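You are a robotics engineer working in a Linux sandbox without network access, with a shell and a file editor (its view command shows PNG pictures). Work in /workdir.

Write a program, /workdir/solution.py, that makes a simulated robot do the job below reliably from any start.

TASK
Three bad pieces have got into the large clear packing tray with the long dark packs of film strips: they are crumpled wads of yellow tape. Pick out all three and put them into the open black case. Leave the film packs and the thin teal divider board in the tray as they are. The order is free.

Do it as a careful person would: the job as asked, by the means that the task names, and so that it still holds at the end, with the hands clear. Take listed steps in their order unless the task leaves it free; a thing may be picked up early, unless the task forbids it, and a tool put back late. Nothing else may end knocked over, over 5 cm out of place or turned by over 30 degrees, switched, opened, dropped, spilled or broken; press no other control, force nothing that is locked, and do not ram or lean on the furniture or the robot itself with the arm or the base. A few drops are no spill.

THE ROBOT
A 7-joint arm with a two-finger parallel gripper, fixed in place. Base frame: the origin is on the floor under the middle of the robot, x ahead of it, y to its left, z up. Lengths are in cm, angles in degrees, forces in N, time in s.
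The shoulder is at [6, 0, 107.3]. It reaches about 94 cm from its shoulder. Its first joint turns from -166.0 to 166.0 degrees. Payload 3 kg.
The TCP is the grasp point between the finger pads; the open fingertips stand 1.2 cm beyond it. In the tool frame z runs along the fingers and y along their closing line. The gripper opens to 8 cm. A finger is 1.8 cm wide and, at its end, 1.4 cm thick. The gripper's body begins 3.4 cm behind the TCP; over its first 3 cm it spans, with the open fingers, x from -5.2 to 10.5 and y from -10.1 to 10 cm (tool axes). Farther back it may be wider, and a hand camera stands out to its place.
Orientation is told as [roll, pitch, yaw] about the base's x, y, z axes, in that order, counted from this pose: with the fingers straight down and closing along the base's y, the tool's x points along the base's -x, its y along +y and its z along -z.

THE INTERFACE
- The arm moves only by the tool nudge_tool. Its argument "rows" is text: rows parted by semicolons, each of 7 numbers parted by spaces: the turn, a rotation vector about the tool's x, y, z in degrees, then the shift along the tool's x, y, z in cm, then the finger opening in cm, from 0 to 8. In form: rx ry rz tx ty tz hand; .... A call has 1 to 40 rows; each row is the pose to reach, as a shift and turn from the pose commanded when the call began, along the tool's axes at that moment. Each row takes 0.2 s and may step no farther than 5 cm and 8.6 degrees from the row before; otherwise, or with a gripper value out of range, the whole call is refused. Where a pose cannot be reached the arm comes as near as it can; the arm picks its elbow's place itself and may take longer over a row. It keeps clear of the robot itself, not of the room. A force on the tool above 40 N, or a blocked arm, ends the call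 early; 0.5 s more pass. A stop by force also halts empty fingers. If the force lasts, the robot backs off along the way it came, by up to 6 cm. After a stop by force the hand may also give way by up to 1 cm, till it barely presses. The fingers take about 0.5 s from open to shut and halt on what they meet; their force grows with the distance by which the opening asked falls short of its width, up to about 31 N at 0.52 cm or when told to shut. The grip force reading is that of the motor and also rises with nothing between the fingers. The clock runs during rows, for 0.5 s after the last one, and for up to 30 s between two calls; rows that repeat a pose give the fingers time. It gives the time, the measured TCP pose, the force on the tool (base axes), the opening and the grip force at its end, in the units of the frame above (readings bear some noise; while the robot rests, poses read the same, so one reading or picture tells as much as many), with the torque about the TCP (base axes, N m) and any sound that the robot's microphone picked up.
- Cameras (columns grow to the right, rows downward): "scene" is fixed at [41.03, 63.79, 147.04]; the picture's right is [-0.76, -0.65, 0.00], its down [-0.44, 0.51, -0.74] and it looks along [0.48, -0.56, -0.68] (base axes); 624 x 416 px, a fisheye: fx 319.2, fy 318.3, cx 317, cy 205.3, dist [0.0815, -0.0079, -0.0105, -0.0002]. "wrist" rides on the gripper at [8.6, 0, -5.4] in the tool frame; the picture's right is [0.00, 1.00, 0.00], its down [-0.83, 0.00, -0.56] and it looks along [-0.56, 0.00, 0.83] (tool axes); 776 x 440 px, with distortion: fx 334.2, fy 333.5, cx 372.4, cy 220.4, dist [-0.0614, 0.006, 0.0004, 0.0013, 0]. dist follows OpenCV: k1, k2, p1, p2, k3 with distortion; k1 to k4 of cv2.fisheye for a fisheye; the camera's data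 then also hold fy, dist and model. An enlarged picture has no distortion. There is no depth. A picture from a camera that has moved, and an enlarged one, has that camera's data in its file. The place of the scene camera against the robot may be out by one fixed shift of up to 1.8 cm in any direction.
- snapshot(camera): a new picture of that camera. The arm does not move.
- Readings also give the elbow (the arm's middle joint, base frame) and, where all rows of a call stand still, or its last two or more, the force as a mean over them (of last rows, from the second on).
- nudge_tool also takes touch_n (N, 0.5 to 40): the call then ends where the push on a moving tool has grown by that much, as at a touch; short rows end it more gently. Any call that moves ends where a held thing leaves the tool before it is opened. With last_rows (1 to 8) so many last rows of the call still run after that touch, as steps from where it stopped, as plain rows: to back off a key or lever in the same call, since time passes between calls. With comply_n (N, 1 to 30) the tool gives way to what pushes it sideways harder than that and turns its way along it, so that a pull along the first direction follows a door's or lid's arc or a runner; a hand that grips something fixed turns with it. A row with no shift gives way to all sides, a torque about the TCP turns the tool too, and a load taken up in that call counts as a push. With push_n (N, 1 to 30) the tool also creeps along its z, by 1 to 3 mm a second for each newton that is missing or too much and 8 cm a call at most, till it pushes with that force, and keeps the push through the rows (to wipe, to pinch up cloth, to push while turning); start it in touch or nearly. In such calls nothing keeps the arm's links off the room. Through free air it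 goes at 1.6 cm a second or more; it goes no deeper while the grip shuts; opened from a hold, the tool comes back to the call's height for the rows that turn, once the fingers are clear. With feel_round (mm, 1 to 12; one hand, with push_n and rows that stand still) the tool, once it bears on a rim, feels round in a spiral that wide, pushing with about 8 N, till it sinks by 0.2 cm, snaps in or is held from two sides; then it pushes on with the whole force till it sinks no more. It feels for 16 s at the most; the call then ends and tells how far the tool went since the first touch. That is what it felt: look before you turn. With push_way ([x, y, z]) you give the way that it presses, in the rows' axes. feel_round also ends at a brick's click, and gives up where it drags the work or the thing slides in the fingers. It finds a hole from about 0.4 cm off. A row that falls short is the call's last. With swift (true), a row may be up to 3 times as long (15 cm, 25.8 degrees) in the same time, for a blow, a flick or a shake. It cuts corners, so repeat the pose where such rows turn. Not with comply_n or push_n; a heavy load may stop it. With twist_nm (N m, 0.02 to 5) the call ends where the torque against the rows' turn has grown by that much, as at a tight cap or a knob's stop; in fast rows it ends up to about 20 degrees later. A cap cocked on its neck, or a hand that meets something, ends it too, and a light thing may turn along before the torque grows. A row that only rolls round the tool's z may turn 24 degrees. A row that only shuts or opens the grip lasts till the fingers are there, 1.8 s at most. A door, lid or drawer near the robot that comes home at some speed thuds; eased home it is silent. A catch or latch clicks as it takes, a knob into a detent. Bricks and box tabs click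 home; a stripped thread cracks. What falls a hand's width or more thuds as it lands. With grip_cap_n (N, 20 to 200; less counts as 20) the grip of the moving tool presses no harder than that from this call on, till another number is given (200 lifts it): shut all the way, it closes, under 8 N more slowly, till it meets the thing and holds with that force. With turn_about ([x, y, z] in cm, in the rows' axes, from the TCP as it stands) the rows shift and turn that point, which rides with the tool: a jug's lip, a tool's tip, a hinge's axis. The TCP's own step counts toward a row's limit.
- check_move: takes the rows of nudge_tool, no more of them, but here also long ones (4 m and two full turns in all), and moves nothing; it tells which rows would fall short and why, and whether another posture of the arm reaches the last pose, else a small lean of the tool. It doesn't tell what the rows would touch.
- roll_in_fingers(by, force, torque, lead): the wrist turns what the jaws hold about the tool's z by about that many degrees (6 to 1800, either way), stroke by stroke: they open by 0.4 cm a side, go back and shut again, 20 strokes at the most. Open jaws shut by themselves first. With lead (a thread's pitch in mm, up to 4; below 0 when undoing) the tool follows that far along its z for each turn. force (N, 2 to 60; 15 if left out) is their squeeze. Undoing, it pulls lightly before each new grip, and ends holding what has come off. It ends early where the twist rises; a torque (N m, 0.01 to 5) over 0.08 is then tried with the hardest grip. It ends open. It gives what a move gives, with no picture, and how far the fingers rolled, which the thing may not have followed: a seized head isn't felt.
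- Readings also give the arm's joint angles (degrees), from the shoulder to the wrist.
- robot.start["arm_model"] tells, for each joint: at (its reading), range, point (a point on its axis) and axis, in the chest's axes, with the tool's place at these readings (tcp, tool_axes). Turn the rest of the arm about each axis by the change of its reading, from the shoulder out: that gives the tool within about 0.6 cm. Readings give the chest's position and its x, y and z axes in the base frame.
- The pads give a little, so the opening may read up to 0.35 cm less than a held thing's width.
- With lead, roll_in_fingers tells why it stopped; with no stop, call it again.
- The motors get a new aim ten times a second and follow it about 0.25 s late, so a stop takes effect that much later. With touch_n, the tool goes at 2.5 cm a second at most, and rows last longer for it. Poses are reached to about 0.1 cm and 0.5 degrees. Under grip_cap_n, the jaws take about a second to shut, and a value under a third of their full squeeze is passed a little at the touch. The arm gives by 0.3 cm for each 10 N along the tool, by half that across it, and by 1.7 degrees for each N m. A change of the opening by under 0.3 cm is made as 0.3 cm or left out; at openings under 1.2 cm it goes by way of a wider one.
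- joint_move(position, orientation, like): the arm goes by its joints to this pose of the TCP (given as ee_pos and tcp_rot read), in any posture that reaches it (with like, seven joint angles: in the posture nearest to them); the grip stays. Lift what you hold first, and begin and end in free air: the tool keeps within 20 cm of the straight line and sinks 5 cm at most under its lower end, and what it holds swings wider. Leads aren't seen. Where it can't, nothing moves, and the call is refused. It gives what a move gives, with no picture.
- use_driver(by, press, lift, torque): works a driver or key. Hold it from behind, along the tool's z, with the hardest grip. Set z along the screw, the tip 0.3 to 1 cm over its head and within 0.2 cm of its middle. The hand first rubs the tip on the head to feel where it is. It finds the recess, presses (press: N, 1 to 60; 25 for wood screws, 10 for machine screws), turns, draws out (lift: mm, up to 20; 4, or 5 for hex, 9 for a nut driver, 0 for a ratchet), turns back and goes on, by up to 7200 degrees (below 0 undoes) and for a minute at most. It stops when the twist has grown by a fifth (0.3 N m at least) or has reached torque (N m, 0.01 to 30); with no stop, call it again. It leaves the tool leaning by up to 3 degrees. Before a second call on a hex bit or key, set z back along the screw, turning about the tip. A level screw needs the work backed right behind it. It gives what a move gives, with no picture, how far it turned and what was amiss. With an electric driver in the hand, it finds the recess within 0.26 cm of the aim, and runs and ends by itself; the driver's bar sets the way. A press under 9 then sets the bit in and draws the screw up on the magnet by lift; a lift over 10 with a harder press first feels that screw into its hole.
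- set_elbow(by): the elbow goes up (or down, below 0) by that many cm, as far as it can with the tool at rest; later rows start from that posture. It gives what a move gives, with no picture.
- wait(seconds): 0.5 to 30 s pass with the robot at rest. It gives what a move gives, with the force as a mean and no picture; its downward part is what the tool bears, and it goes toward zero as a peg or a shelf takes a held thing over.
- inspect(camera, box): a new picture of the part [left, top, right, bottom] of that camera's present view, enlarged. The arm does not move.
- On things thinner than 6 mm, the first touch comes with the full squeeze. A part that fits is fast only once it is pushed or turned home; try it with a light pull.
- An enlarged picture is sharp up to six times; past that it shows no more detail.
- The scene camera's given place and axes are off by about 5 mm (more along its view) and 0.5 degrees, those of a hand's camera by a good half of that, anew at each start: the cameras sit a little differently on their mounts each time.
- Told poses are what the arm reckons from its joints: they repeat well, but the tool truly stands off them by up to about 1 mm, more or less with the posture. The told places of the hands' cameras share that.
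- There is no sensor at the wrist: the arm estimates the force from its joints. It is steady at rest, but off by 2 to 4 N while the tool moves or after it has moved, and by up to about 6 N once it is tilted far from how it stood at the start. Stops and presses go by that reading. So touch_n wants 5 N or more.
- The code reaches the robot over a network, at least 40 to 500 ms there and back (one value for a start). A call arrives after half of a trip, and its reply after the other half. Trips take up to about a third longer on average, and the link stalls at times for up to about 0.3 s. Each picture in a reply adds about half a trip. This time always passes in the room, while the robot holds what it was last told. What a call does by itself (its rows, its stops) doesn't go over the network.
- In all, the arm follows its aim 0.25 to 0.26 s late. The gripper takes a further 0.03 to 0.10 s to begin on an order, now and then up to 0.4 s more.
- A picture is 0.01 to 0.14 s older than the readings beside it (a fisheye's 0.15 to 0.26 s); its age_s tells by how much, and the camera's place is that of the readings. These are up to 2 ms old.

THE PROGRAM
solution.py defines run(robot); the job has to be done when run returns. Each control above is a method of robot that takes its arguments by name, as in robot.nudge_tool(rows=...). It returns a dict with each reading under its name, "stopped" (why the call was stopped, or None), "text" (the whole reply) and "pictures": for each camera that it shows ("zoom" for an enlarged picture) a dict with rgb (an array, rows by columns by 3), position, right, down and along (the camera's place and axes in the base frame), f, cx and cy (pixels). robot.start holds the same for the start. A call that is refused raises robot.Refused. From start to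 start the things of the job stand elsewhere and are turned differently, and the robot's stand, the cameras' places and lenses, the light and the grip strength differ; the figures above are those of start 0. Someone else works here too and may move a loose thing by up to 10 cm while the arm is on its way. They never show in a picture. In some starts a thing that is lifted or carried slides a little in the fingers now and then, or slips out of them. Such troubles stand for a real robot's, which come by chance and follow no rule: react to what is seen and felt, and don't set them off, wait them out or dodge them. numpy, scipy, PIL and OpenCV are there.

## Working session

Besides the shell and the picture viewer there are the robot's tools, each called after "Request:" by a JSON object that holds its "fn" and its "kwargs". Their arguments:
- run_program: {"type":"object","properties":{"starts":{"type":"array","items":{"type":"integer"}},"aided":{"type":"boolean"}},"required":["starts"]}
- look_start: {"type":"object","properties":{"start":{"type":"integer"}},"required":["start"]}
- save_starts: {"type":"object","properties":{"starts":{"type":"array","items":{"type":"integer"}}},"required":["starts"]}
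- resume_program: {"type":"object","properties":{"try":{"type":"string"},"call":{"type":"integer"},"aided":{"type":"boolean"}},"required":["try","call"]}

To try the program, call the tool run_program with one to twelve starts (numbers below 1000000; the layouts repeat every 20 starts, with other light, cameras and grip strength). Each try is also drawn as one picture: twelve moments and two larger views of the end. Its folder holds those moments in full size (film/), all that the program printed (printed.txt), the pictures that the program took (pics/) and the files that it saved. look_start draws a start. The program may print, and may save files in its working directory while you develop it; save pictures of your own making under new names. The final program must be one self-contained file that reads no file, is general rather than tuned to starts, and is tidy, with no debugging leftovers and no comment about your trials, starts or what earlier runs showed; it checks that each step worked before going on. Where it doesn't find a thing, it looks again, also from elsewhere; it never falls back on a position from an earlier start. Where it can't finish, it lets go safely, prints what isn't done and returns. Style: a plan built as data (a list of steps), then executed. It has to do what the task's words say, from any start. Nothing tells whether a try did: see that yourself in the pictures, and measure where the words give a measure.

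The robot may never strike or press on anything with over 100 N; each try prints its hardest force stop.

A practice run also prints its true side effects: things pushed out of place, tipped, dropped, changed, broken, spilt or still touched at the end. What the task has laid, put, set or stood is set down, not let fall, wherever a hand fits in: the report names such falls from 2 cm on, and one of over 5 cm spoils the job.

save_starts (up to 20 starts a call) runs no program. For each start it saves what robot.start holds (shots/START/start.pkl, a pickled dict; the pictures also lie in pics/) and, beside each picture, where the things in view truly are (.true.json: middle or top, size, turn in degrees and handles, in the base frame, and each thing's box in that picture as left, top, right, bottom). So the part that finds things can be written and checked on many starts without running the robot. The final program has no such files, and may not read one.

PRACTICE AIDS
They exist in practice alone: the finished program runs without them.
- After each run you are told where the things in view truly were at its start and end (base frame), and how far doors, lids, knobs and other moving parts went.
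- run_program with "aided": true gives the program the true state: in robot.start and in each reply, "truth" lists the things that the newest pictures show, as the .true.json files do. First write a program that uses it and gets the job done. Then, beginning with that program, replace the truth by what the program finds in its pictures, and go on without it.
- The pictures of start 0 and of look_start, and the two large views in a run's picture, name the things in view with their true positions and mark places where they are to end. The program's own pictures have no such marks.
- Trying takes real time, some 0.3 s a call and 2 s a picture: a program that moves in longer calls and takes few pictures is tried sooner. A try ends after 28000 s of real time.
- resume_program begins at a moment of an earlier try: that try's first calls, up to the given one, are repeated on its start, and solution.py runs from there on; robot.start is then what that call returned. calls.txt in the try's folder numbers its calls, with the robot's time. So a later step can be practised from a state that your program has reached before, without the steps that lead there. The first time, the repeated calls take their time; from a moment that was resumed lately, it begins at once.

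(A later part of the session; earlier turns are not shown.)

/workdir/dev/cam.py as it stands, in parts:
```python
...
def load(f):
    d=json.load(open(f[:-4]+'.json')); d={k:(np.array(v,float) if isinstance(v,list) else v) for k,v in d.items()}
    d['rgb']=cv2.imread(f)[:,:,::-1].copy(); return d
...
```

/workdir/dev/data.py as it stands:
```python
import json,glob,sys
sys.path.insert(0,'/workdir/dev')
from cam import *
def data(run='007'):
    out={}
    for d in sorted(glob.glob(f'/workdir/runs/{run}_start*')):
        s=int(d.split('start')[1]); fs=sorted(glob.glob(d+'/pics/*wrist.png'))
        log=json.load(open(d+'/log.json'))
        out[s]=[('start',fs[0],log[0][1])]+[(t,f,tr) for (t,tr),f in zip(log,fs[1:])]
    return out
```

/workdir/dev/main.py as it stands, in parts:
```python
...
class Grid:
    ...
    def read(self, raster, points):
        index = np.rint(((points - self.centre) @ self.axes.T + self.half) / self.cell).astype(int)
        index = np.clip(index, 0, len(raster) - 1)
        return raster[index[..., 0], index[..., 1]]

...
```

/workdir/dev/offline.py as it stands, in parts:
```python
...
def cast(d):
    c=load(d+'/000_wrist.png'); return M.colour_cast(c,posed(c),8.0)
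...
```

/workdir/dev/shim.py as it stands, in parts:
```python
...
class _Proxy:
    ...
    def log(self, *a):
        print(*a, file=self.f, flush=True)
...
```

```bash
cd /workdir; cat dev/shim.py; cat dev/last.py; cat dev/fails.py; cat dev/offline.py; ls runs 2>/dev/null | tail -20
```

```text
# ---- development logging
_run = run
class _Proxy:
    def __init__(self, robot):
        self.r, self.start, self.Refused, self.n = robot, robot.start, robot.Refused, 0
        self.f = open("log.txt", "w")
    def log(self, *a):
        print(*a, file=self.f, flush=True)
    def __getattr__(self, name):
        def call(**k):
            self.n += 1
            o = getattr(self.r, name)(**k)
            if name == "nudge_tool":
                self.log(self.n, "t%.0f" % o["time_s"], "rows", k["rows"].count(";") + 1, "T" if "touch_n" in k else "", o["ee_pos"], o["tcp_rot"], "w", o["gripper_width"], "F", o["ft_force"], (o["stopped"] or "")[:70])
            else:
                self.log(self.n, name)
            return o
        return call
def run(robot):
    global build_plan
    p = _Proxy(robot); plain = build_plan
    def wrap(step):
        def action(job):
            p.log("==", step.label)
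            try:
                step.action(job)
            except Exception as e:
                p.log("!!", repr(e)); raise
            finally:
                r = lambda v: None if v is None else np.round(np.array(v, float), 2).tolist()
                p.log("   level", r(job.level), "case", r(job.case), "loose", r(job.loose), "counted", job.counted, "spot", r(job.spot), "grasp", job.grasp and (r(job.grasp.pose), r(job.grasp.width)))
        return step._replace(action=action)
    build_plan = lambda: [wrap(s) for s in plain()]
    try:
        _run(p)
    finally:
        build_plan = plain
import sys,glob,os
sys.path.insert(0,'/workdir/dev')
from cam import *
ims=[]
for d in sorted(sum([glob.glob(f'/workdir/runs/{r}_start*') for r in sys.argv[1:]],[])):
    fs=sorted(glob.glob(d+'/pics/*wrist.png'))
    for f in fs[::-1]:
        c=load(f)
        if c['position'][2]<110: break
    im=ortho(c,c['position'][:2],45,30,24,80,0.11)[:,:,::-1].copy()
    cv2.putText(im,d.split('/')[-1],(3,14),0,.5,(0,0,255)); ims.append(im)
while len(ims)%5: ims.append(0*ims[0])
cv2.imwrite('/workdir/dev/a.png',np.vstack([np.hstack(ims[i:i+5]) for i in range(0,len(ims),5)]))
import sys,glob,re,subprocess
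out=[]
for d in sorted(sum([glob.glob(f'/workdir/runs/{r}_start*') for r in sys.argv[1:]],[])):
    fs=sorted(glob.glob(d+'/pics/*wrist.png'))[1:]; k=-1
    for l in open(d+'/log.txt'):
        if l.rstrip().endswith('snapshot'): k+=1
        if l.startswith('!!') and 'outside' not in l: out.append(fs[k])
subprocess.run(['python','/workdir/dev/mo.py','/workdir/dev/a.png','4','0.42']+out)
import sys,time; sys.path.insert(0,'/workdir/dev')
from data import *
import main as M
from scipy.spatial.transform import Rotation as Rot
np.set_printoptions(linewidth=200,precision=2,suppress=True)
import functools,os
@functools.lru_cache(None)
def cast(d):
    c=load(d+'/000_wrist.png'); return M.colour_cast(c,posed(c),8.0)
def mkview(f,opening=8.0,holding=False):
    c=load(f); return M.View(c,cast(os.path.dirname(f)),posed(c),opening,holding)
def posed(c):
    camT=np.array([[0,1,0],[-.827,0,-.562],[-.562,0,.827]])
    R=Rot.from_matrix(A(c).T@camT).as_matrix()
    y,p,r=Rot.from_matrix(R@M.FINGERS_DOWN).as_euler('ZYX',degrees=True)
    return M.make_pose(c['position']-R@M.CAMERA_MOUNT,y,p,r)
if __name__=='__main__':
  D=data()
  for s in sorted(D):
    V=[mkview(f,3.8 if t[0]=='h' else 8, t[0]=='h') for t,f,tr in D[s]]
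    tr=D[s][1][2]; W=np.array([x['centre'] for x in tr if x['name'][0]=='w'])
    lv=M.wad_level(V[:3]); fp=0; n=[]
    for v in V:
        ws=v.wads(lv); n.append(len(ws)); fp+=sum(np.linalg.norm(W-w.centre,axis=1).min()>2 for w in ws)
    T=lambda i:[x for x in D[s][i][2] if x['name'][0]=='s'][0]
    bb=M.black_boxes(V[1:3],lv+2.5)
    print(s,'lv %.2f'%lv,n,'fp',fp,'boxes',[(b-T(1)['centre'][:2]).round(1).tolist() for b in bb])
    fits=[];rays=[]
    for i in (6,7):
        o=M.case_outline(V[i],T(i)['centre'][:2],lv+6); f=M.fit_rim(V[i],o,True); fits.append(f)
        d=np.array([f.x,f.y,f.rim])-V[i].eye; rays.append((V[i].eye,d/np.linalg.norm(d)))
    P,g=M.meeting_point(*rays); sc=(V[7].eye[2]-P[2])/(V[7].eye[2]-lv-6)
    L,Wd=sc*np.mean([f[3:5] for f in fits],axis=0)
    case=M.Case(P[0],P[1],f.yaw,L,Wd,P[2]); out=[]
    for i in (8,9,10):
        h=M.fit_rim(V[i],case,False)
        out.append(None if h is None else (((np.array(h[:2])-T(i)['centre'][:2])@M.plane_axes(45).T).round(1).tolist(),M.rim_contrast(V[i],[h])[0][0].round(2).tolist()))
    print('   ',(P-[*T(6)['centre'][:2],82.1]),'%.2f %.2f yaw %.1f'%(L,Wd,f.yaw%180),M.rim_contrast(V[7],[f])[0][0],out)
011_start115
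011_start116
011_start117
011_start118
011_start119
011_start120
011_start121
011_start122
012_start123
012_start124
012_start125
012_start126
012_start127
012_start128
012_start129
012_start130
012_start131
012_start132
012_start133
012_start134
```

```bash
cd /workdir; sed -n 355,645p dev/main.py
```

```text
    greener = np.clip((outer_green - inner_green) / 0.06, -0.3, 1)
    contrast = np.where(from_without | (outer > 135), lighter, greener) * (inner < 115)
    seen = outer_seen & inner_seen
    return (contrast * seen).sum(axis=2) / np.maximum(seen.sum(axis=2), 1), seen.mean(axis=2)


def fit_rim(view, case, resize):
    """Lay the case's rim onto the picture, close to where it is; None if it does not fit there."""
    def best(case, along=(0,), across=(0,), turn=(0,), longer=(0,), wider=(0,), higher=(0,)):
        steps = np.array(list(product(along, across, turn, longer, wider, higher)))
        cases = np.array(case) + np.column_stack([steps[:, :2] @ plane_axes(case.yaw), steps[:, 2:]])
        contrast, seen = rim_contrast(view, cases)
        return Case(*cases[np.argmax((contrast * np.sqrt(seen)).sum(axis=1))])

    coarse, fine = np.linspace(-1.2, 1.2, 13), np.linspace(-0.15, 0.15, 7)
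    fit = case
    if resize:
        for _ in range(2):
            fit = best(fit, along=coarse, turn=(-2, -1, 0, 1, 2), longer=1.5 * coarse)
            fit = best(fit, across=coarse, turn=(-2, -1, 0, 1, 2), wider=1.5 * coarse)
        fit = best(fit, along=fine, longer=2 * fine)
        fit = best(fit, across=fine, wider=2 * fine)
    else:
        fit = best(fit, coarse, coarse, turn=(-3, -1.5, 0, 1.5, 3), higher=(-0.3, 0, 0.3))
    fit = best(fit, fine, fine, turn=5 * fine)
    contrast, seen = (values[0] for values in rim_contrast(view, [fit]))
    judged = seen > 0.3
    if (judged.sum() < (4 if resize else 3) or contrast[judged].min() < 0.2 or contrast[judged].mean() < 0.45
            or not CASE_SPAN[0] < fit.width <= fit.length < CASE_SPAN[1]):
        return None
    return fit._replace(rim=case.rim)


def in_case(case, points, margin=0.0):
    local = np.abs((points[..., :2] - case[:2]) @ plane_axes(case.yaw).T)
    return (local[..., 0] < case.length / 2 + margin) & (local[..., 1] < case.width / 2 + margin)


def finger_obstacles(view, wad):
    """A raster round a wad, its signed distance to packs and other wads, and that to the tray's wall."""
    grid = Grid(wad.centre, 11, 0.15)
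    black, yellow, green, grey, saturation, clear = view.sample(
        lifted(grid.points, wad.centre[2] + 0.7),
        view.black, view.yellow, view.green, view.grey, view.saturation, view.clear)
    beyond = np.linalg.norm(grid.local, axis=-1) - np.linalg.norm(wad.outline, axis=1).max()
    things = grid.opened((black | yellow) & clear & (beyond > 0.4), 0.25)
    wall = np.zeros_like(things)
    plain = clear & ~black & (saturation < 0.3)
    around = plain & (beyond > 0.4) & (beyond < 2.8)
    if around.sum() > 100:      # the bare table is greener than the table seen through the tray
        plain &= grey < 1.25 * np.median(grey[around])
        greener = green - np.median(green[around])
        wall = grid.gap_to(grid.opened(plain & (greener > 0.02), 0.8)) < TRAY_WALL
        wall |= grid.opened(plain & (greener < -0.024), 0.8)
    return grid, grid.gap_to(things) - grid.gap_to(~things), grid.gap_to(wall) - grid.gap_to(~wall)


# ---------------------------------------------------------------- the arm

class Arm:
    """Absolute poses on top of the robot's relative rows."""

    def __init__(self, robot):
        self.robot, self.state = robot, robot.start
        self.shoulder = np.add(self.state["chest position"], self.state["arm_model"]["point"][1])
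        self.hand = FULL_OPEN       # the opening asked for
        self.holding = False
        self.cast = colour_cast(self.state["pictures"]["wrist"], self.pose, self.opening)

    @property
    def pose(self):
        roll, pitch, yaw = self.state["tcp_rot"]
        return make_pose(self.state["ee_pos"], yaw, pitch, roll)

    @property
    def opening(self):
        return self.state["gripper_width"]

    def overreach(self, positions, axes):
        """How far the wrist would lie beyond the arm's length."""
        back = positions - WRIST_BACK * axes[:, 2] - self.shoulder
        along = back @ axes[:, 2]
        aside = np.sqrt(np.maximum((back ** 2).sum(axis=-1) - along ** 2, 0))
        return np.hypot(along, aside - WRIST_ASIDE) - ARM_LENGTH

    def within_reach(self, pose):
        """The pose, drawn toward the shoulder as far as the arm's length needs."""
        pose, axes = pose.copy(), tool_axes(*pose[3:])
        for _ in range(3):
            pose[:2] -= max(self.overreach(pose[:3], axes), 0) * direction(heading(pose[:3] - self.shoulder))
        return pose

    def send(self, rows, **options):
        text = "; ".join(" ".join(f"{value:.3f}" for value in (*row, self.hand)) for row in rows)
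        self.state = self.robot.nudge_tool(rows=text, **options)
        if self.holding and self.opening < 1.2:
            self.holding = False
            raise Setback("the wad slipped out of the fingers")

    def glide(self, target, pace, **options):
        """Go straight toward a pose; tells whether something stopped the move."""
        start = self.pose
        change = target - start
        count = int(max(np.linalg.norm(change[:3]) / pace, np.linalg.norm(change[3:]) / TURN_PACE)) + 1
        path = [self.within_reach(start + change * (k + 1) / count) for k in range(count)]
        for first in range(0, count, MAX_ROWS):
            here = self.pose
            back = tool_axes(*here[3:]).T
            self.send([(*Rotation.from_matrix(back @ tool_axes(*pose[3:])).as_rotvec(degrees=True),
                        *back @ (pose[:3] - here[:3])) for pose in path[first:first + MAX_ROWS]], **options)
            if self.state["stopped"]:
                return True
        return False

    def go(self, target, pace=TRAVEL_PACE):
        """Go to a pose through free air and make sure of having arrived."""
        target = self.within_reach(target)
        for _ in range(2):
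            if self.glide(target, pace):
                reason = self.state["stopped"]
                self.send([np.zeros(6)] * 2)
                raise Setback(f"the move was stopped: {reason}")
            miss = self.pose - target
            if np.linalg.norm(miss[:3]) < 0.4 and np.linalg.norm(miss[3:]) < 2:
                return
        raise Setback("the arm fell short of its pose")

    def feel_down(self, target, expected):
        """Sink gently toward a pose till a touch; one above the expected height is felt for twice."""
        for _ in range(2):
            touched = self.glide(target, FEEL_PACE, touch_n=TOUCH_N)
            if not touched or self.pose[2] < expected:
                break
        return touched

    def grip(self, opening):
        self.hand = opening
        self.holding = False
        self.send([np.zeros(6)] * 2)

    def view(self, picture=None):
        picture = picture or self.robot.snapshot(camera="wrist")["pictures"]["wrist"]
        return View(picture, self.cast, self.pose, self.opening, self.holding)

    def sees_wad_in_fingers(self):
        view = self.view()
        between = np.array(list(product(np.linspace(-1, 1, 7), np.linspace(-0.8, 0.8, 5), [0.0])))
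        return view.sample(to_base(self.pose, between), view.yellow)[0].mean() > 0.4


# ---------------------------------------------------------------- the job

class Job:
    """What is known of the work, and the steps that do it."""

    def __init__(self, robot):
        self.arm = Arm(robot)
        self.first_view = self.arm.view(robot.start["pictures"]["wrist"])
        self.bearing = heading(self.arm.pose)
        self.level = None           # height of the middle of a wad that lies in the tray, as seen
        self.height_errors = []     # how much higher than seen the tray's floor was felt
        self.loose = []             # places of the wads outside the case
        self.case = None
        self.case_places = []       # where the case may be, till it has been measured
        self.contents = np.zeros((0, 2))    # yellow points in the case, in its frame
        self.counted = 0            # wads seen in the case
        self.done = 0               # wads taken as put away
        self.failed_grasps = []
        self.grasp = self.spot = self.picked_at = None

    @property
    def floor(self):
        return self.level - WAD_HEIGHT / 2 + min(self.height_errors, default=0.0)

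    @property
    def rim(self):
        return self.case.rim + min(self.height_errors, default=0.0)

    @property
    def travel_height(self):
        return self.rim + 5 if self.case else self.level + 18 if self.level else self.arm.pose[2]

    # -------- getting about

    def rise(self):
        pose = self.arm.pose
        if pose[2] < self.travel_height - 0.5:
            self.arm.go(at_height(pose, self.travel_height), pace=1.4)

    def travel(self, target, opening=FULL_OPEN):
        """Up, across above the case's rim, and down to the target."""
        self.rise()
        if not self.arm.holding:
            self.arm.hand = opening
        self.arm.go(at_height(target, max(target[2], self.travel_height)))
        if target[2] < self.arm.pose[2] - 0.5:
            self.arm.go(target, pace=1.8)

    def look_down(self, place, z, yaws):
        """A view from straight above a place, in the handiest of the yaws."""
        eye = np.array([place[0], place[1], z + LOOK_HEIGHT])
        options = [(yaw, 0) for yaw in yaws] + [(heading(eye) + turn, 200) for turn in range(-90, 181, 30)]
        poses = [(camera_pose(eye, yaw, LOOK_PITCH), cost) for yaw, cost in options]

        def effort(option):
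            pose, cost = option
            return cost + abs(pose[3] - self.arm.pose[3]) + 150 * distance(pose, self.arm.within_reach(pose))

        self.travel(min((option for option in poses if yaw_allowed(option[0][3], option[0])), key=effort)[0])
        return self.arm.view()

    def sweep(self, stations):
        """Views of the table from high up, one for each station."""
        height = self.level + 45 if self.level else self.arm.shoulder[2] + 14
        for turn, radius in stations:
            bearing = np.clip(self.bearing + turn, -70, 110)
            self.travel(camera_pose(lifted(self.arm.shoulder[:2] + radius * direction(bearing), height), bearing, 16))
            yield self.arm.view()

    # -------- finding things

    def loose_wads(self, view, z):
        return [wad for wad in view.wads(z) if np.linalg.norm(wad.centre[:2]) < 105
                and not (self.case and in_case(self.case, wad.centre))]

    def note_wads(self, view):
        for wad in self.loose_wads(view, self.level):
            if all(distance(wad.centre, known) > 2.8 for known in self.loose):
                self.loose.append(wad.centre)

    def survey(self):
        """Find the wads' height and rough places, and where the case may be."""
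        if self.case:
            return
        first = self.first_view
        yellow = np.argwhere(ndimage.binary_erosion(first.yellow & (first.saturation > 0.45)))
        if len(yellow) > 40:
            self.bearing = heading(first.eye + 45 * np.median(first.rays(yellow[:, ::-1]), axis=0))
        views = []
        for view in self.sweep(STATIONS):
            views.append(view)
            level = wad_level([first] + views) if len(views) > 1 else None
            if level is None:
                continue
            self.level, self.loose = level, []
            for earlier in reversed(views):
                self.note_wads(earlier)
            self.case_places = black_boxes(views, level + 2.5)
            if self.case_places and len(self.loose) >= WADS:
                break
        if not (self.case_places and self.loose):
            raise Setback("the case is not in sight" if self.loose else "no wad is in sight")
        self.bearing = heading(np.mean(self.loose, axis=0))

    def centre_on_case(self, place, rim, yaws):
        """Look down on the case, moving over it till its rim fits; gives the view and the fit."""
        for _ in range(4):
            view = self.look_down(place, rim, yaws)
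            outline = case_outline(view, place, rim)
            if outline is None:
                break
            if self.case:
                outline = outline._replace(length=self.case.length, width=self.case.width)
            fit = fit_rim(view, outline, resize=not self.case)
            if fit and distance(fit, place) < 4:
                return view, fit
            place, yaws = outline[:2], (outline.yaw - 90, outline.yaw + 90)
        return None, None

    def measure_case(self, place):
        """The case's opening and the height of its rim, from two views above it; None on failure."""
        guess = self.level + 6
        _, rough = self.centre_on_case(place, guess, [heading(place) + 135])
        if rough is None:
            return None
        fits, rays = [], []
        for side in (-1, 1):
            eye = rough[:2] + side * rough.length / 4 * direction(rough.yaw)
            view = self.look_down(eye, guess, (rough.yaw - 90, rough.yaw + 90))
            outline = case_outline(view, rough[:2], guess)
            fit = outline and fit_rim(view, outline, resize=True)
            if fit is None:
                return None
            sight = np.array([fit.x, fit.y, guess]) - view.eye
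            fits.append(fit)
            rays.append((view.eye, sight / np.linalg.norm(sight)))
        (x, y, rim), gap = meeting_point(*rays)
        if gap > 0.6 or not 2 < rim - self.floor < 14:
            return None
        scale = (view.eye[2] - rim) / (view.eye[2] - guess)
        length, width = scale * np.mean([fit[3:5] for fit in fits], axis=0)
```

```bash
cd /workdir; cat runs/012_start132/printed.txt | head -40; grep -n "==\|!!" runs/012_start132/log.txt; cat dev/t12.py; cat dev/mo.py; cat dev/cam.py
```

```text
carry wad 3 to the case: the wad slipped out of the fingers
pick up wad 3: the fingers did not get down beside the wad
pick up wad 3: the fingers did not get down beside the wad
pick up wad 3: the fingers did not get down beside the wad
pick up wad 3: the fingers did not get down beside the wad
pick up wad 3: the fingers did not get down beside the wad
Not done: could not pick up wad 3; 2 of 3 wads were seen in the case.
1:== survey the table
7:== look into the case
17:== find wad 1
24:== pick up wad 1
33:== carry wad 1 to the case
37:== set wad 1 down in the case
43:== see wad 1 in the case
47:== find wad 2
54:== pick up wad 2
63:== carry wad 2 to the case
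67:== set wad 2 down in the case
73:== see wad 2 in the case
77:== find wad 3
84:== pick up wad 3
93:== carry wad 3 to the case
95:!! Setback('the wad slipped out of the fingers')
97:== survey the table
99:== look into the case
103:== find wad 3
114:== pick up wad 3
118:!! Setback('the fingers did not get down beside the wad')
120:== survey the table
122:== look into the case
127:== find wad 3
138:== pick up wad 3
142:!! Setback('the fingers did not get down beside the wad')
144:== survey the table
146:== look into the case
151:== find wad 3
162:== pick up wad 3
166:!! Setback('the fingers did not get down beside the wad')
168:== survey the table
170:== look into the case
175:== find wad 3
186:== pick up wad 3
190:!! Setback('the fingers did not get down beside the wad')
192:== survey the table
194:== look into the case
199:== find wad 3
210:== pick up wad 3
214:!! Setback('the fingers did not get down beside the wad')
from offline import *
import re
def before_fail(d,n):
    fs=sorted(glob.glob(d+'/pics/*wrist.png'))[1:]; k=-1; out=[]
    for l in open(d+'/log.txt'):
        if l.rstrip().endswith('snapshot'): k+=1
        if l.startswith('!!') and 'get down' in l: out.append(fs[k-1])
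    return out[:n]
ims=[]
for f in before_fail('/workdir/runs/012_start125',2)+before_fail('/workdir/runs/012_start132',1):
    v=mkview(f); ws=v.wads(76.0); w=min(ws,key=lambda w:M.distance(w.centre,v.eye)); print(w.centre)
    grid,things,wall=M.finger_obstacles(v,w)
    uv=cv2.resize(v.project(M.lifted(grid.points,76.7)).astype(np.float32),None,fx=3,fy=3)
    im=cv2.remap(load(f)['rgb'][:,:,::-1].copy(),uv[...,0],uv[...,1],1)
    things,wall=[cv2.resize(x,None,fx=3,fy=3) for x in (things,wall)]
    im[abs(things)<.07]=(0,0,255); im[abs(wall)<.07]=(255,0,0); ims.append(im)
cv2.imwrite('a.png',np.hstack(ims))
import sys,cv2,numpy as np
# usage: mo.py out cols scale files...
out,cols,sc=sys.argv[1],int(sys.argv[2]),float(sys.argv[3])
ims=[]
for f in sys.argv[4:]:
    im=cv2.imread(f); 
    im=cv2.resize(im,(int(776*sc),int(440*sc)),interpolation=cv2.INTER_AREA)
    cv2.putText(im,'/'.join(f.split('/')[-3::2])[:-4],(5,15),0,0.5,(0,0,255),1); ims.append(im)
while len(ims)%cols: ims.append(np.zeros_like(ims[0]))
cv2.imwrite(out,np.vstack([np.hstack(ims[i:i+cols]) for i in range(0,len(ims),cols)]))
import numpy as np, cv2, json
def load(f):
    d=json.load(open(f[:-4]+'.json')); d={k:(np.array(v,float) if isinstance(v,list) else v) for k,v in d.items()}
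    d['rgb']=cv2.imread(f)[:,:,::-1].copy(); return d
def K(c): return np.array([[c['f'],0,c['cx']],[0,c.get('fy',c['f']),c['cy']],[0,0,1.]])
def A(c): return np.array([c['right'],c['down'],c['along']])
def proj(c,P):
    q=(np.asarray(P,float).reshape(-1,3)-c['position'])@A(c).T
    return cv2.projectPoints(q,np.zeros(3),np.zeros(3),K(c),c.get('dist',np.zeros(5)))[0].reshape(-1,2)
def ray(c,uv):
    n=cv2.undistortPoints(np.array(uv,float).reshape(-1,1,2),K(c),c.get('dist',np.zeros(5))).reshape(-1,2)
    d=np.c_[n,np.ones(len(n))]@A(c); return d/np.linalg.norm(d,axis=1)[:,None]
def onz(c,uv,z):
    d=ray(c,uv); return c['position']+d*((z-c['position'][2])/d[:,2])[:,None]
def tri(obs):
    M=np.zeros((3,3));b=np.zeros(3)
    for c,uv in obs:
        d=ray(c,uv)[0];P=np.eye(3)-np.outer(d,d);M+=P;b+=P@c['position']
    return np.linalg.solve(M,b)
def ortho(c,o,ang,w,h,z,res=0.05):
    u=np.array([np.cos(np.radians(ang)),np.sin(np.radians(ang))]);v=np.array([u[1],-u[0]])
    X,Y=np.meshgrid(np.arange(-w/2,w/2,res),np.arange(-h/2,h/2,res))
    P=np.c_[o+X.reshape(-1,1)*u+Y.reshape(-1,1)*v,np.full(X.size,z)]
    uv=proj(c,P).astype(np.float32).reshape(*X.shape,2)
    return cv2.remap(c['rgb'],uv[...,0],uv[...,1],cv2.INTER_LINEAR)
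```

View /workdir/start0/pics/000_scene.png

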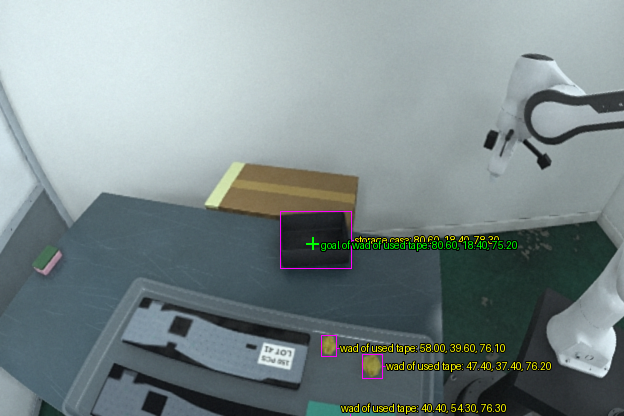

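```bash
cd /workdir/dev; python t12.py; ls ../runs/012_start132; sed -n 84,122p ../runs/012_start132/log.txt | cut -c1-260
```

```text
[58.59 32.56 76.  ]
[48.05 30.36 76.  ]
[64.64 35.84 76.  ]
calls.txt
film
film.png
log.txt
pics
printed.txt
solution.py
== pick up wad 3
58 t107 rows 2  [43.68, 50.89, 80.29] [0.3, 0.0, 139.9] w 4.91 F [-0.3, 0.4, -0.3] 
59 t110 rows 21 T [43.89, 50.95, 76.41] [-0.1, 0.2, 139.9] w 4.91 F [0.0, 0.6, 0.5] stopped in row 15: the force on the tool changed by as much as was ask
60 t111 rows 1  [43.75, 50.96, 76.7] [-0.4, -0.2, 140.4] w 4.91 F [0.7, 0.9, -1.1] 
61 snapshot
62 t113 rows 2  [43.76, 50.94, 76.69] [-0.3, -0.2, 140.4] w 3.45 F [0.8, 0.7, -1.0] 
63 snapshot
64 t115 rows 8  [43.73, 50.93, 87.06] [-0.3, -0.2, 140.4] w 3.43 F [0.1, 0.6, -0.9] 
   level 75.46 case [84.3, 14.86, 45.0, 19.03, 14.18, 81.29] loose [] counted 2 spot [-3.57, 1.59, 77.56, -90.0, -8.0, -14.0] grasp ([43.81, 50.91, 76.2, 140.0, 0.0, 0.0], 3.33)
== carry wad 3 to the case
65 t118 rows 23  [66.44, 32.98, 87.12] [-7.0, 8.0, 137.5] w 0.0 F [-0.4, 1.4, -0.9] stopped in row 12: the held thing left the tool; the commanded pose is
!! Setback('the wad slipped out of the fingers')
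   level 75.46 case [84.3, 14.86, 45.0, 19.03, 14.18, 81.29] loose [] counted 2 spot [3.57, -3.19, 77.95, 90.0, 16.0, -14.0] grasp ([43.81, 50.91, 76.2, 140.0, 0.0, 0.0], 3.33)
== survey the table
   level 75.46 case [84.3, 14.86, 45.0, 19.03, 14.18, 81.29] loose [] counted 2 spot [3.57, -3.19, 77.95, 90.0, 16.0, -14.0] grasp ([43.81, 50.91, 76.2, 140.0, 0.0, 0.0], 3.33)
== look into the case
66 t121 rows 9  [80.07, 19.11, 96.03] [-0.1, 21.9, 134.8] w 7.92 F [0.0, 1.2, -1.5] 
67 snapshot
   level 75.46 case [84.36, 14.79, 45.0, 19.03, 14.18, 81.29] loose [] counted 2 spot [3.57, -3.19, 77.95, 90.0, 16.0, -14.0] grasp ([43.81, 50.91, 76.2, 140.0, 0.0, 0.0], 3.33)
== find wad 3
68 t126 rows 18  [40.9, 35.39, 112.94] [-0.2, 16.0, 45.5] w 7.92 F [0.0, -0.1, -1.5] 
69 snapshot
70 t129 rows 11  [63.96, 21.51, 112.76] [0.0, 16.2, 20.4] w 7.92 F [0.2, 0.4, -0.8] 
71 snapshot
72 t132 rows 10  [69.9, 32.93, 90.29] [-0.2, 22.0, -31.0] w 7.92 F [0.1, -1.4, 0.3] 
73 snapshot
74 t134 rows 11  [64.59, 35.84, 87.03] [0.3, -0.3, 30.1] w 5.52 F [0.1, -0.2, 0.1] 
75 t136 rows 3  [64.59, 35.79, 82.43] [-0.2, -0.1, 29.9] w 5.52 F [-0.5, 0.1, 0.0] 
76 snapshot
   level 75.46 case [84.36, 14.79, 45.0, 19.03, 14.18, 81.29] loose [] counted 2 spot [3.57, -3.19, 77.95, 90.0, 16.0, -14.0] grasp ([64.63, 35.86, 76.54, 30.0, 0.0, 0.0], 3.92)
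== pick up wad 3
77 t137 rows 2  [64.68, 35.86, 80.66] [-0.2, -0.1, 30.0] w 5.52 F [0.0, 0.2, 0.2] 
78 t139 rows 22 T [64.71, 35.82, 79.23] [-0.2, 0.4, 29.9] w 5.54 F [-0.1, 0.0, 0.4] stopped in row 7: the force on the tool changed by as much as was aske
79 t140 rows 17 T [64.71, 35.86, 79.23] [-0.1, 0.4, 29.9] w 5.52 F [-1.2, -0.1, 1.8] stopped in row 2: the force on the tool changed by as much as was aske
!! Setback('the fingers did not get down beside the wad')
   level 75.46 case [84.36, 14.79, 45.0, 19.03, 14.18, 81.29] loose [] counted 2 spot [3.57, -3.19, 77.95, 90.0, 16.0, -14.0] grasp ([64.63, 35.86, 76.54, 30.0, 0.0, 0.0], 3.92)
== survey the table
   level 75.46 case [84.36, 14.79, 45.0, 19.03, 14.18, 81.29] loose [] counted 2 spot [3.57, -3.19, 77.95, 90.0, 16.0, -14.0] grasp ([64.63, 35.86, 76.54, 30.0, 0.0, 0.0], 3.92)
== look into the case
```

View /workdir/dev/a.png

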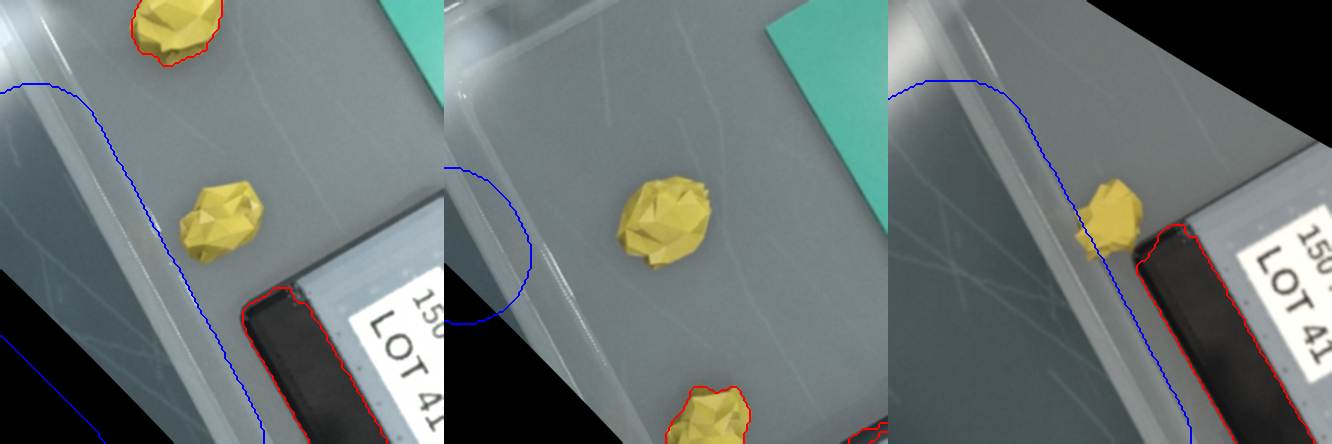

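```bash
cd /workdir/dev; cat > t13.py <<'E'
from offline import *
def lookdowns(d):
    """pictures from straight above a wad (the one before the hover picture) in each find step"""
    fs=sorted(glob.glob(d+'/pics/*wrist.png'))[1:]; k=-1; out=[]; lv=None
    L=open(d+'/log.txt').read().split('\n')
    for i,l in enumerate(L):
        if l.rstrip().endswith('snapshot'): k+=1
        if l.startswith('   level') and not l.split()[1]=='None': lv=float(l.split()[1])
        if l.startswith('== pick up'): out.append((fs[k-1],lv))
    return out
if __name__=='__main__':
    ims=[]
    ds=sorted(glob.glob('/workdir/runs/01[012]_start*'))
    for d in ds[1::4]:
        f,lv=lookdowns(d)[0]
        c=load(f); rgb=cv2.GaussianBlur((c['rgb']/cast(os.path.dirname(f))).astype(np.float32),(0,0),2.2); lg=np.log(rgb+4)
        blue=lg[...,2]-lg[...,0]; green=lg[...,1]-(lg[...,0]+lg[...,2])/2
        a=cv2.applyColorMap(np.clip(blue*500+60,0,255).astype(np.uint8),cv2.COLORMAP_JET)
        b=cv2.applyColorMap(np.clip(green*1500+100,0,255).astype(np.uint8),cv2.COLORMAP_JET)
        ims.append(cv2.resize(np.hstack([c['rgb'][:,:,::-1],a,b]),None,fx=.36,fy=.36,interpolation=cv2.INTER_AREA))
    ims=ims[:8]
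    cv2.imwrite('a.png',np.hstack([np.vstack(ims[:4]),np.vstack(ims[4:])]))
E
python t13.py
```

```text
(no output)
```

View /workdir/dev/a.png

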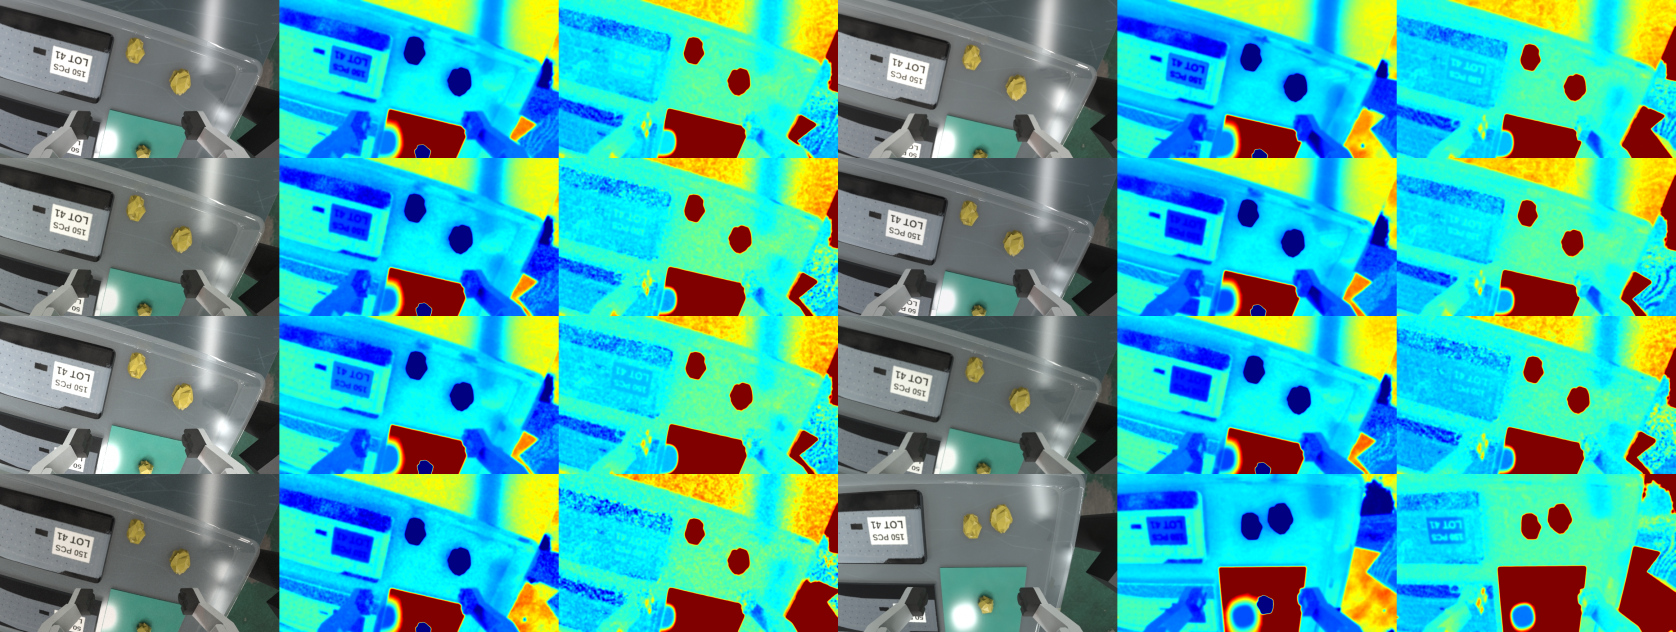

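```bash
cd /workdir/dev; cat > t14.py <<'E'
from t13 import *
ims=[]
ds=sorted(glob.glob('/workdir/runs/01[012]_start*'))
for d in ds:
    f,lv=lookdowns(d)[0]
    c=load(f); rgb=cv2.GaussianBlur((c['rgb']/cast(os.path.dirname(f))).astype(np.float32),(0,0),2.2); lg=np.log(rgb+4)
    blue=lg[...,2]-lg[...,0]; green=lg[...,1]-(lg[...,0]+lg[...,2])/2
    x=green-0.3*blue
    b=cv2.applyColorMap(np.clip(x*2000+128,0,255).astype(np.uint8),cv2.COLORMAP_JET)
    ims.append(cv2.resize(b,None,fx=.3,fy=.3,interpolation=cv2.INTER_AREA))
while len(ims)%6: ims.append(0*ims[0])
cv2.imwrite('a.png',np.vstack([np.hstack(ims[i:i+6]) for i in range(0,len(ims),6)]))
E
python t14.py
```

```text
(no output)
```

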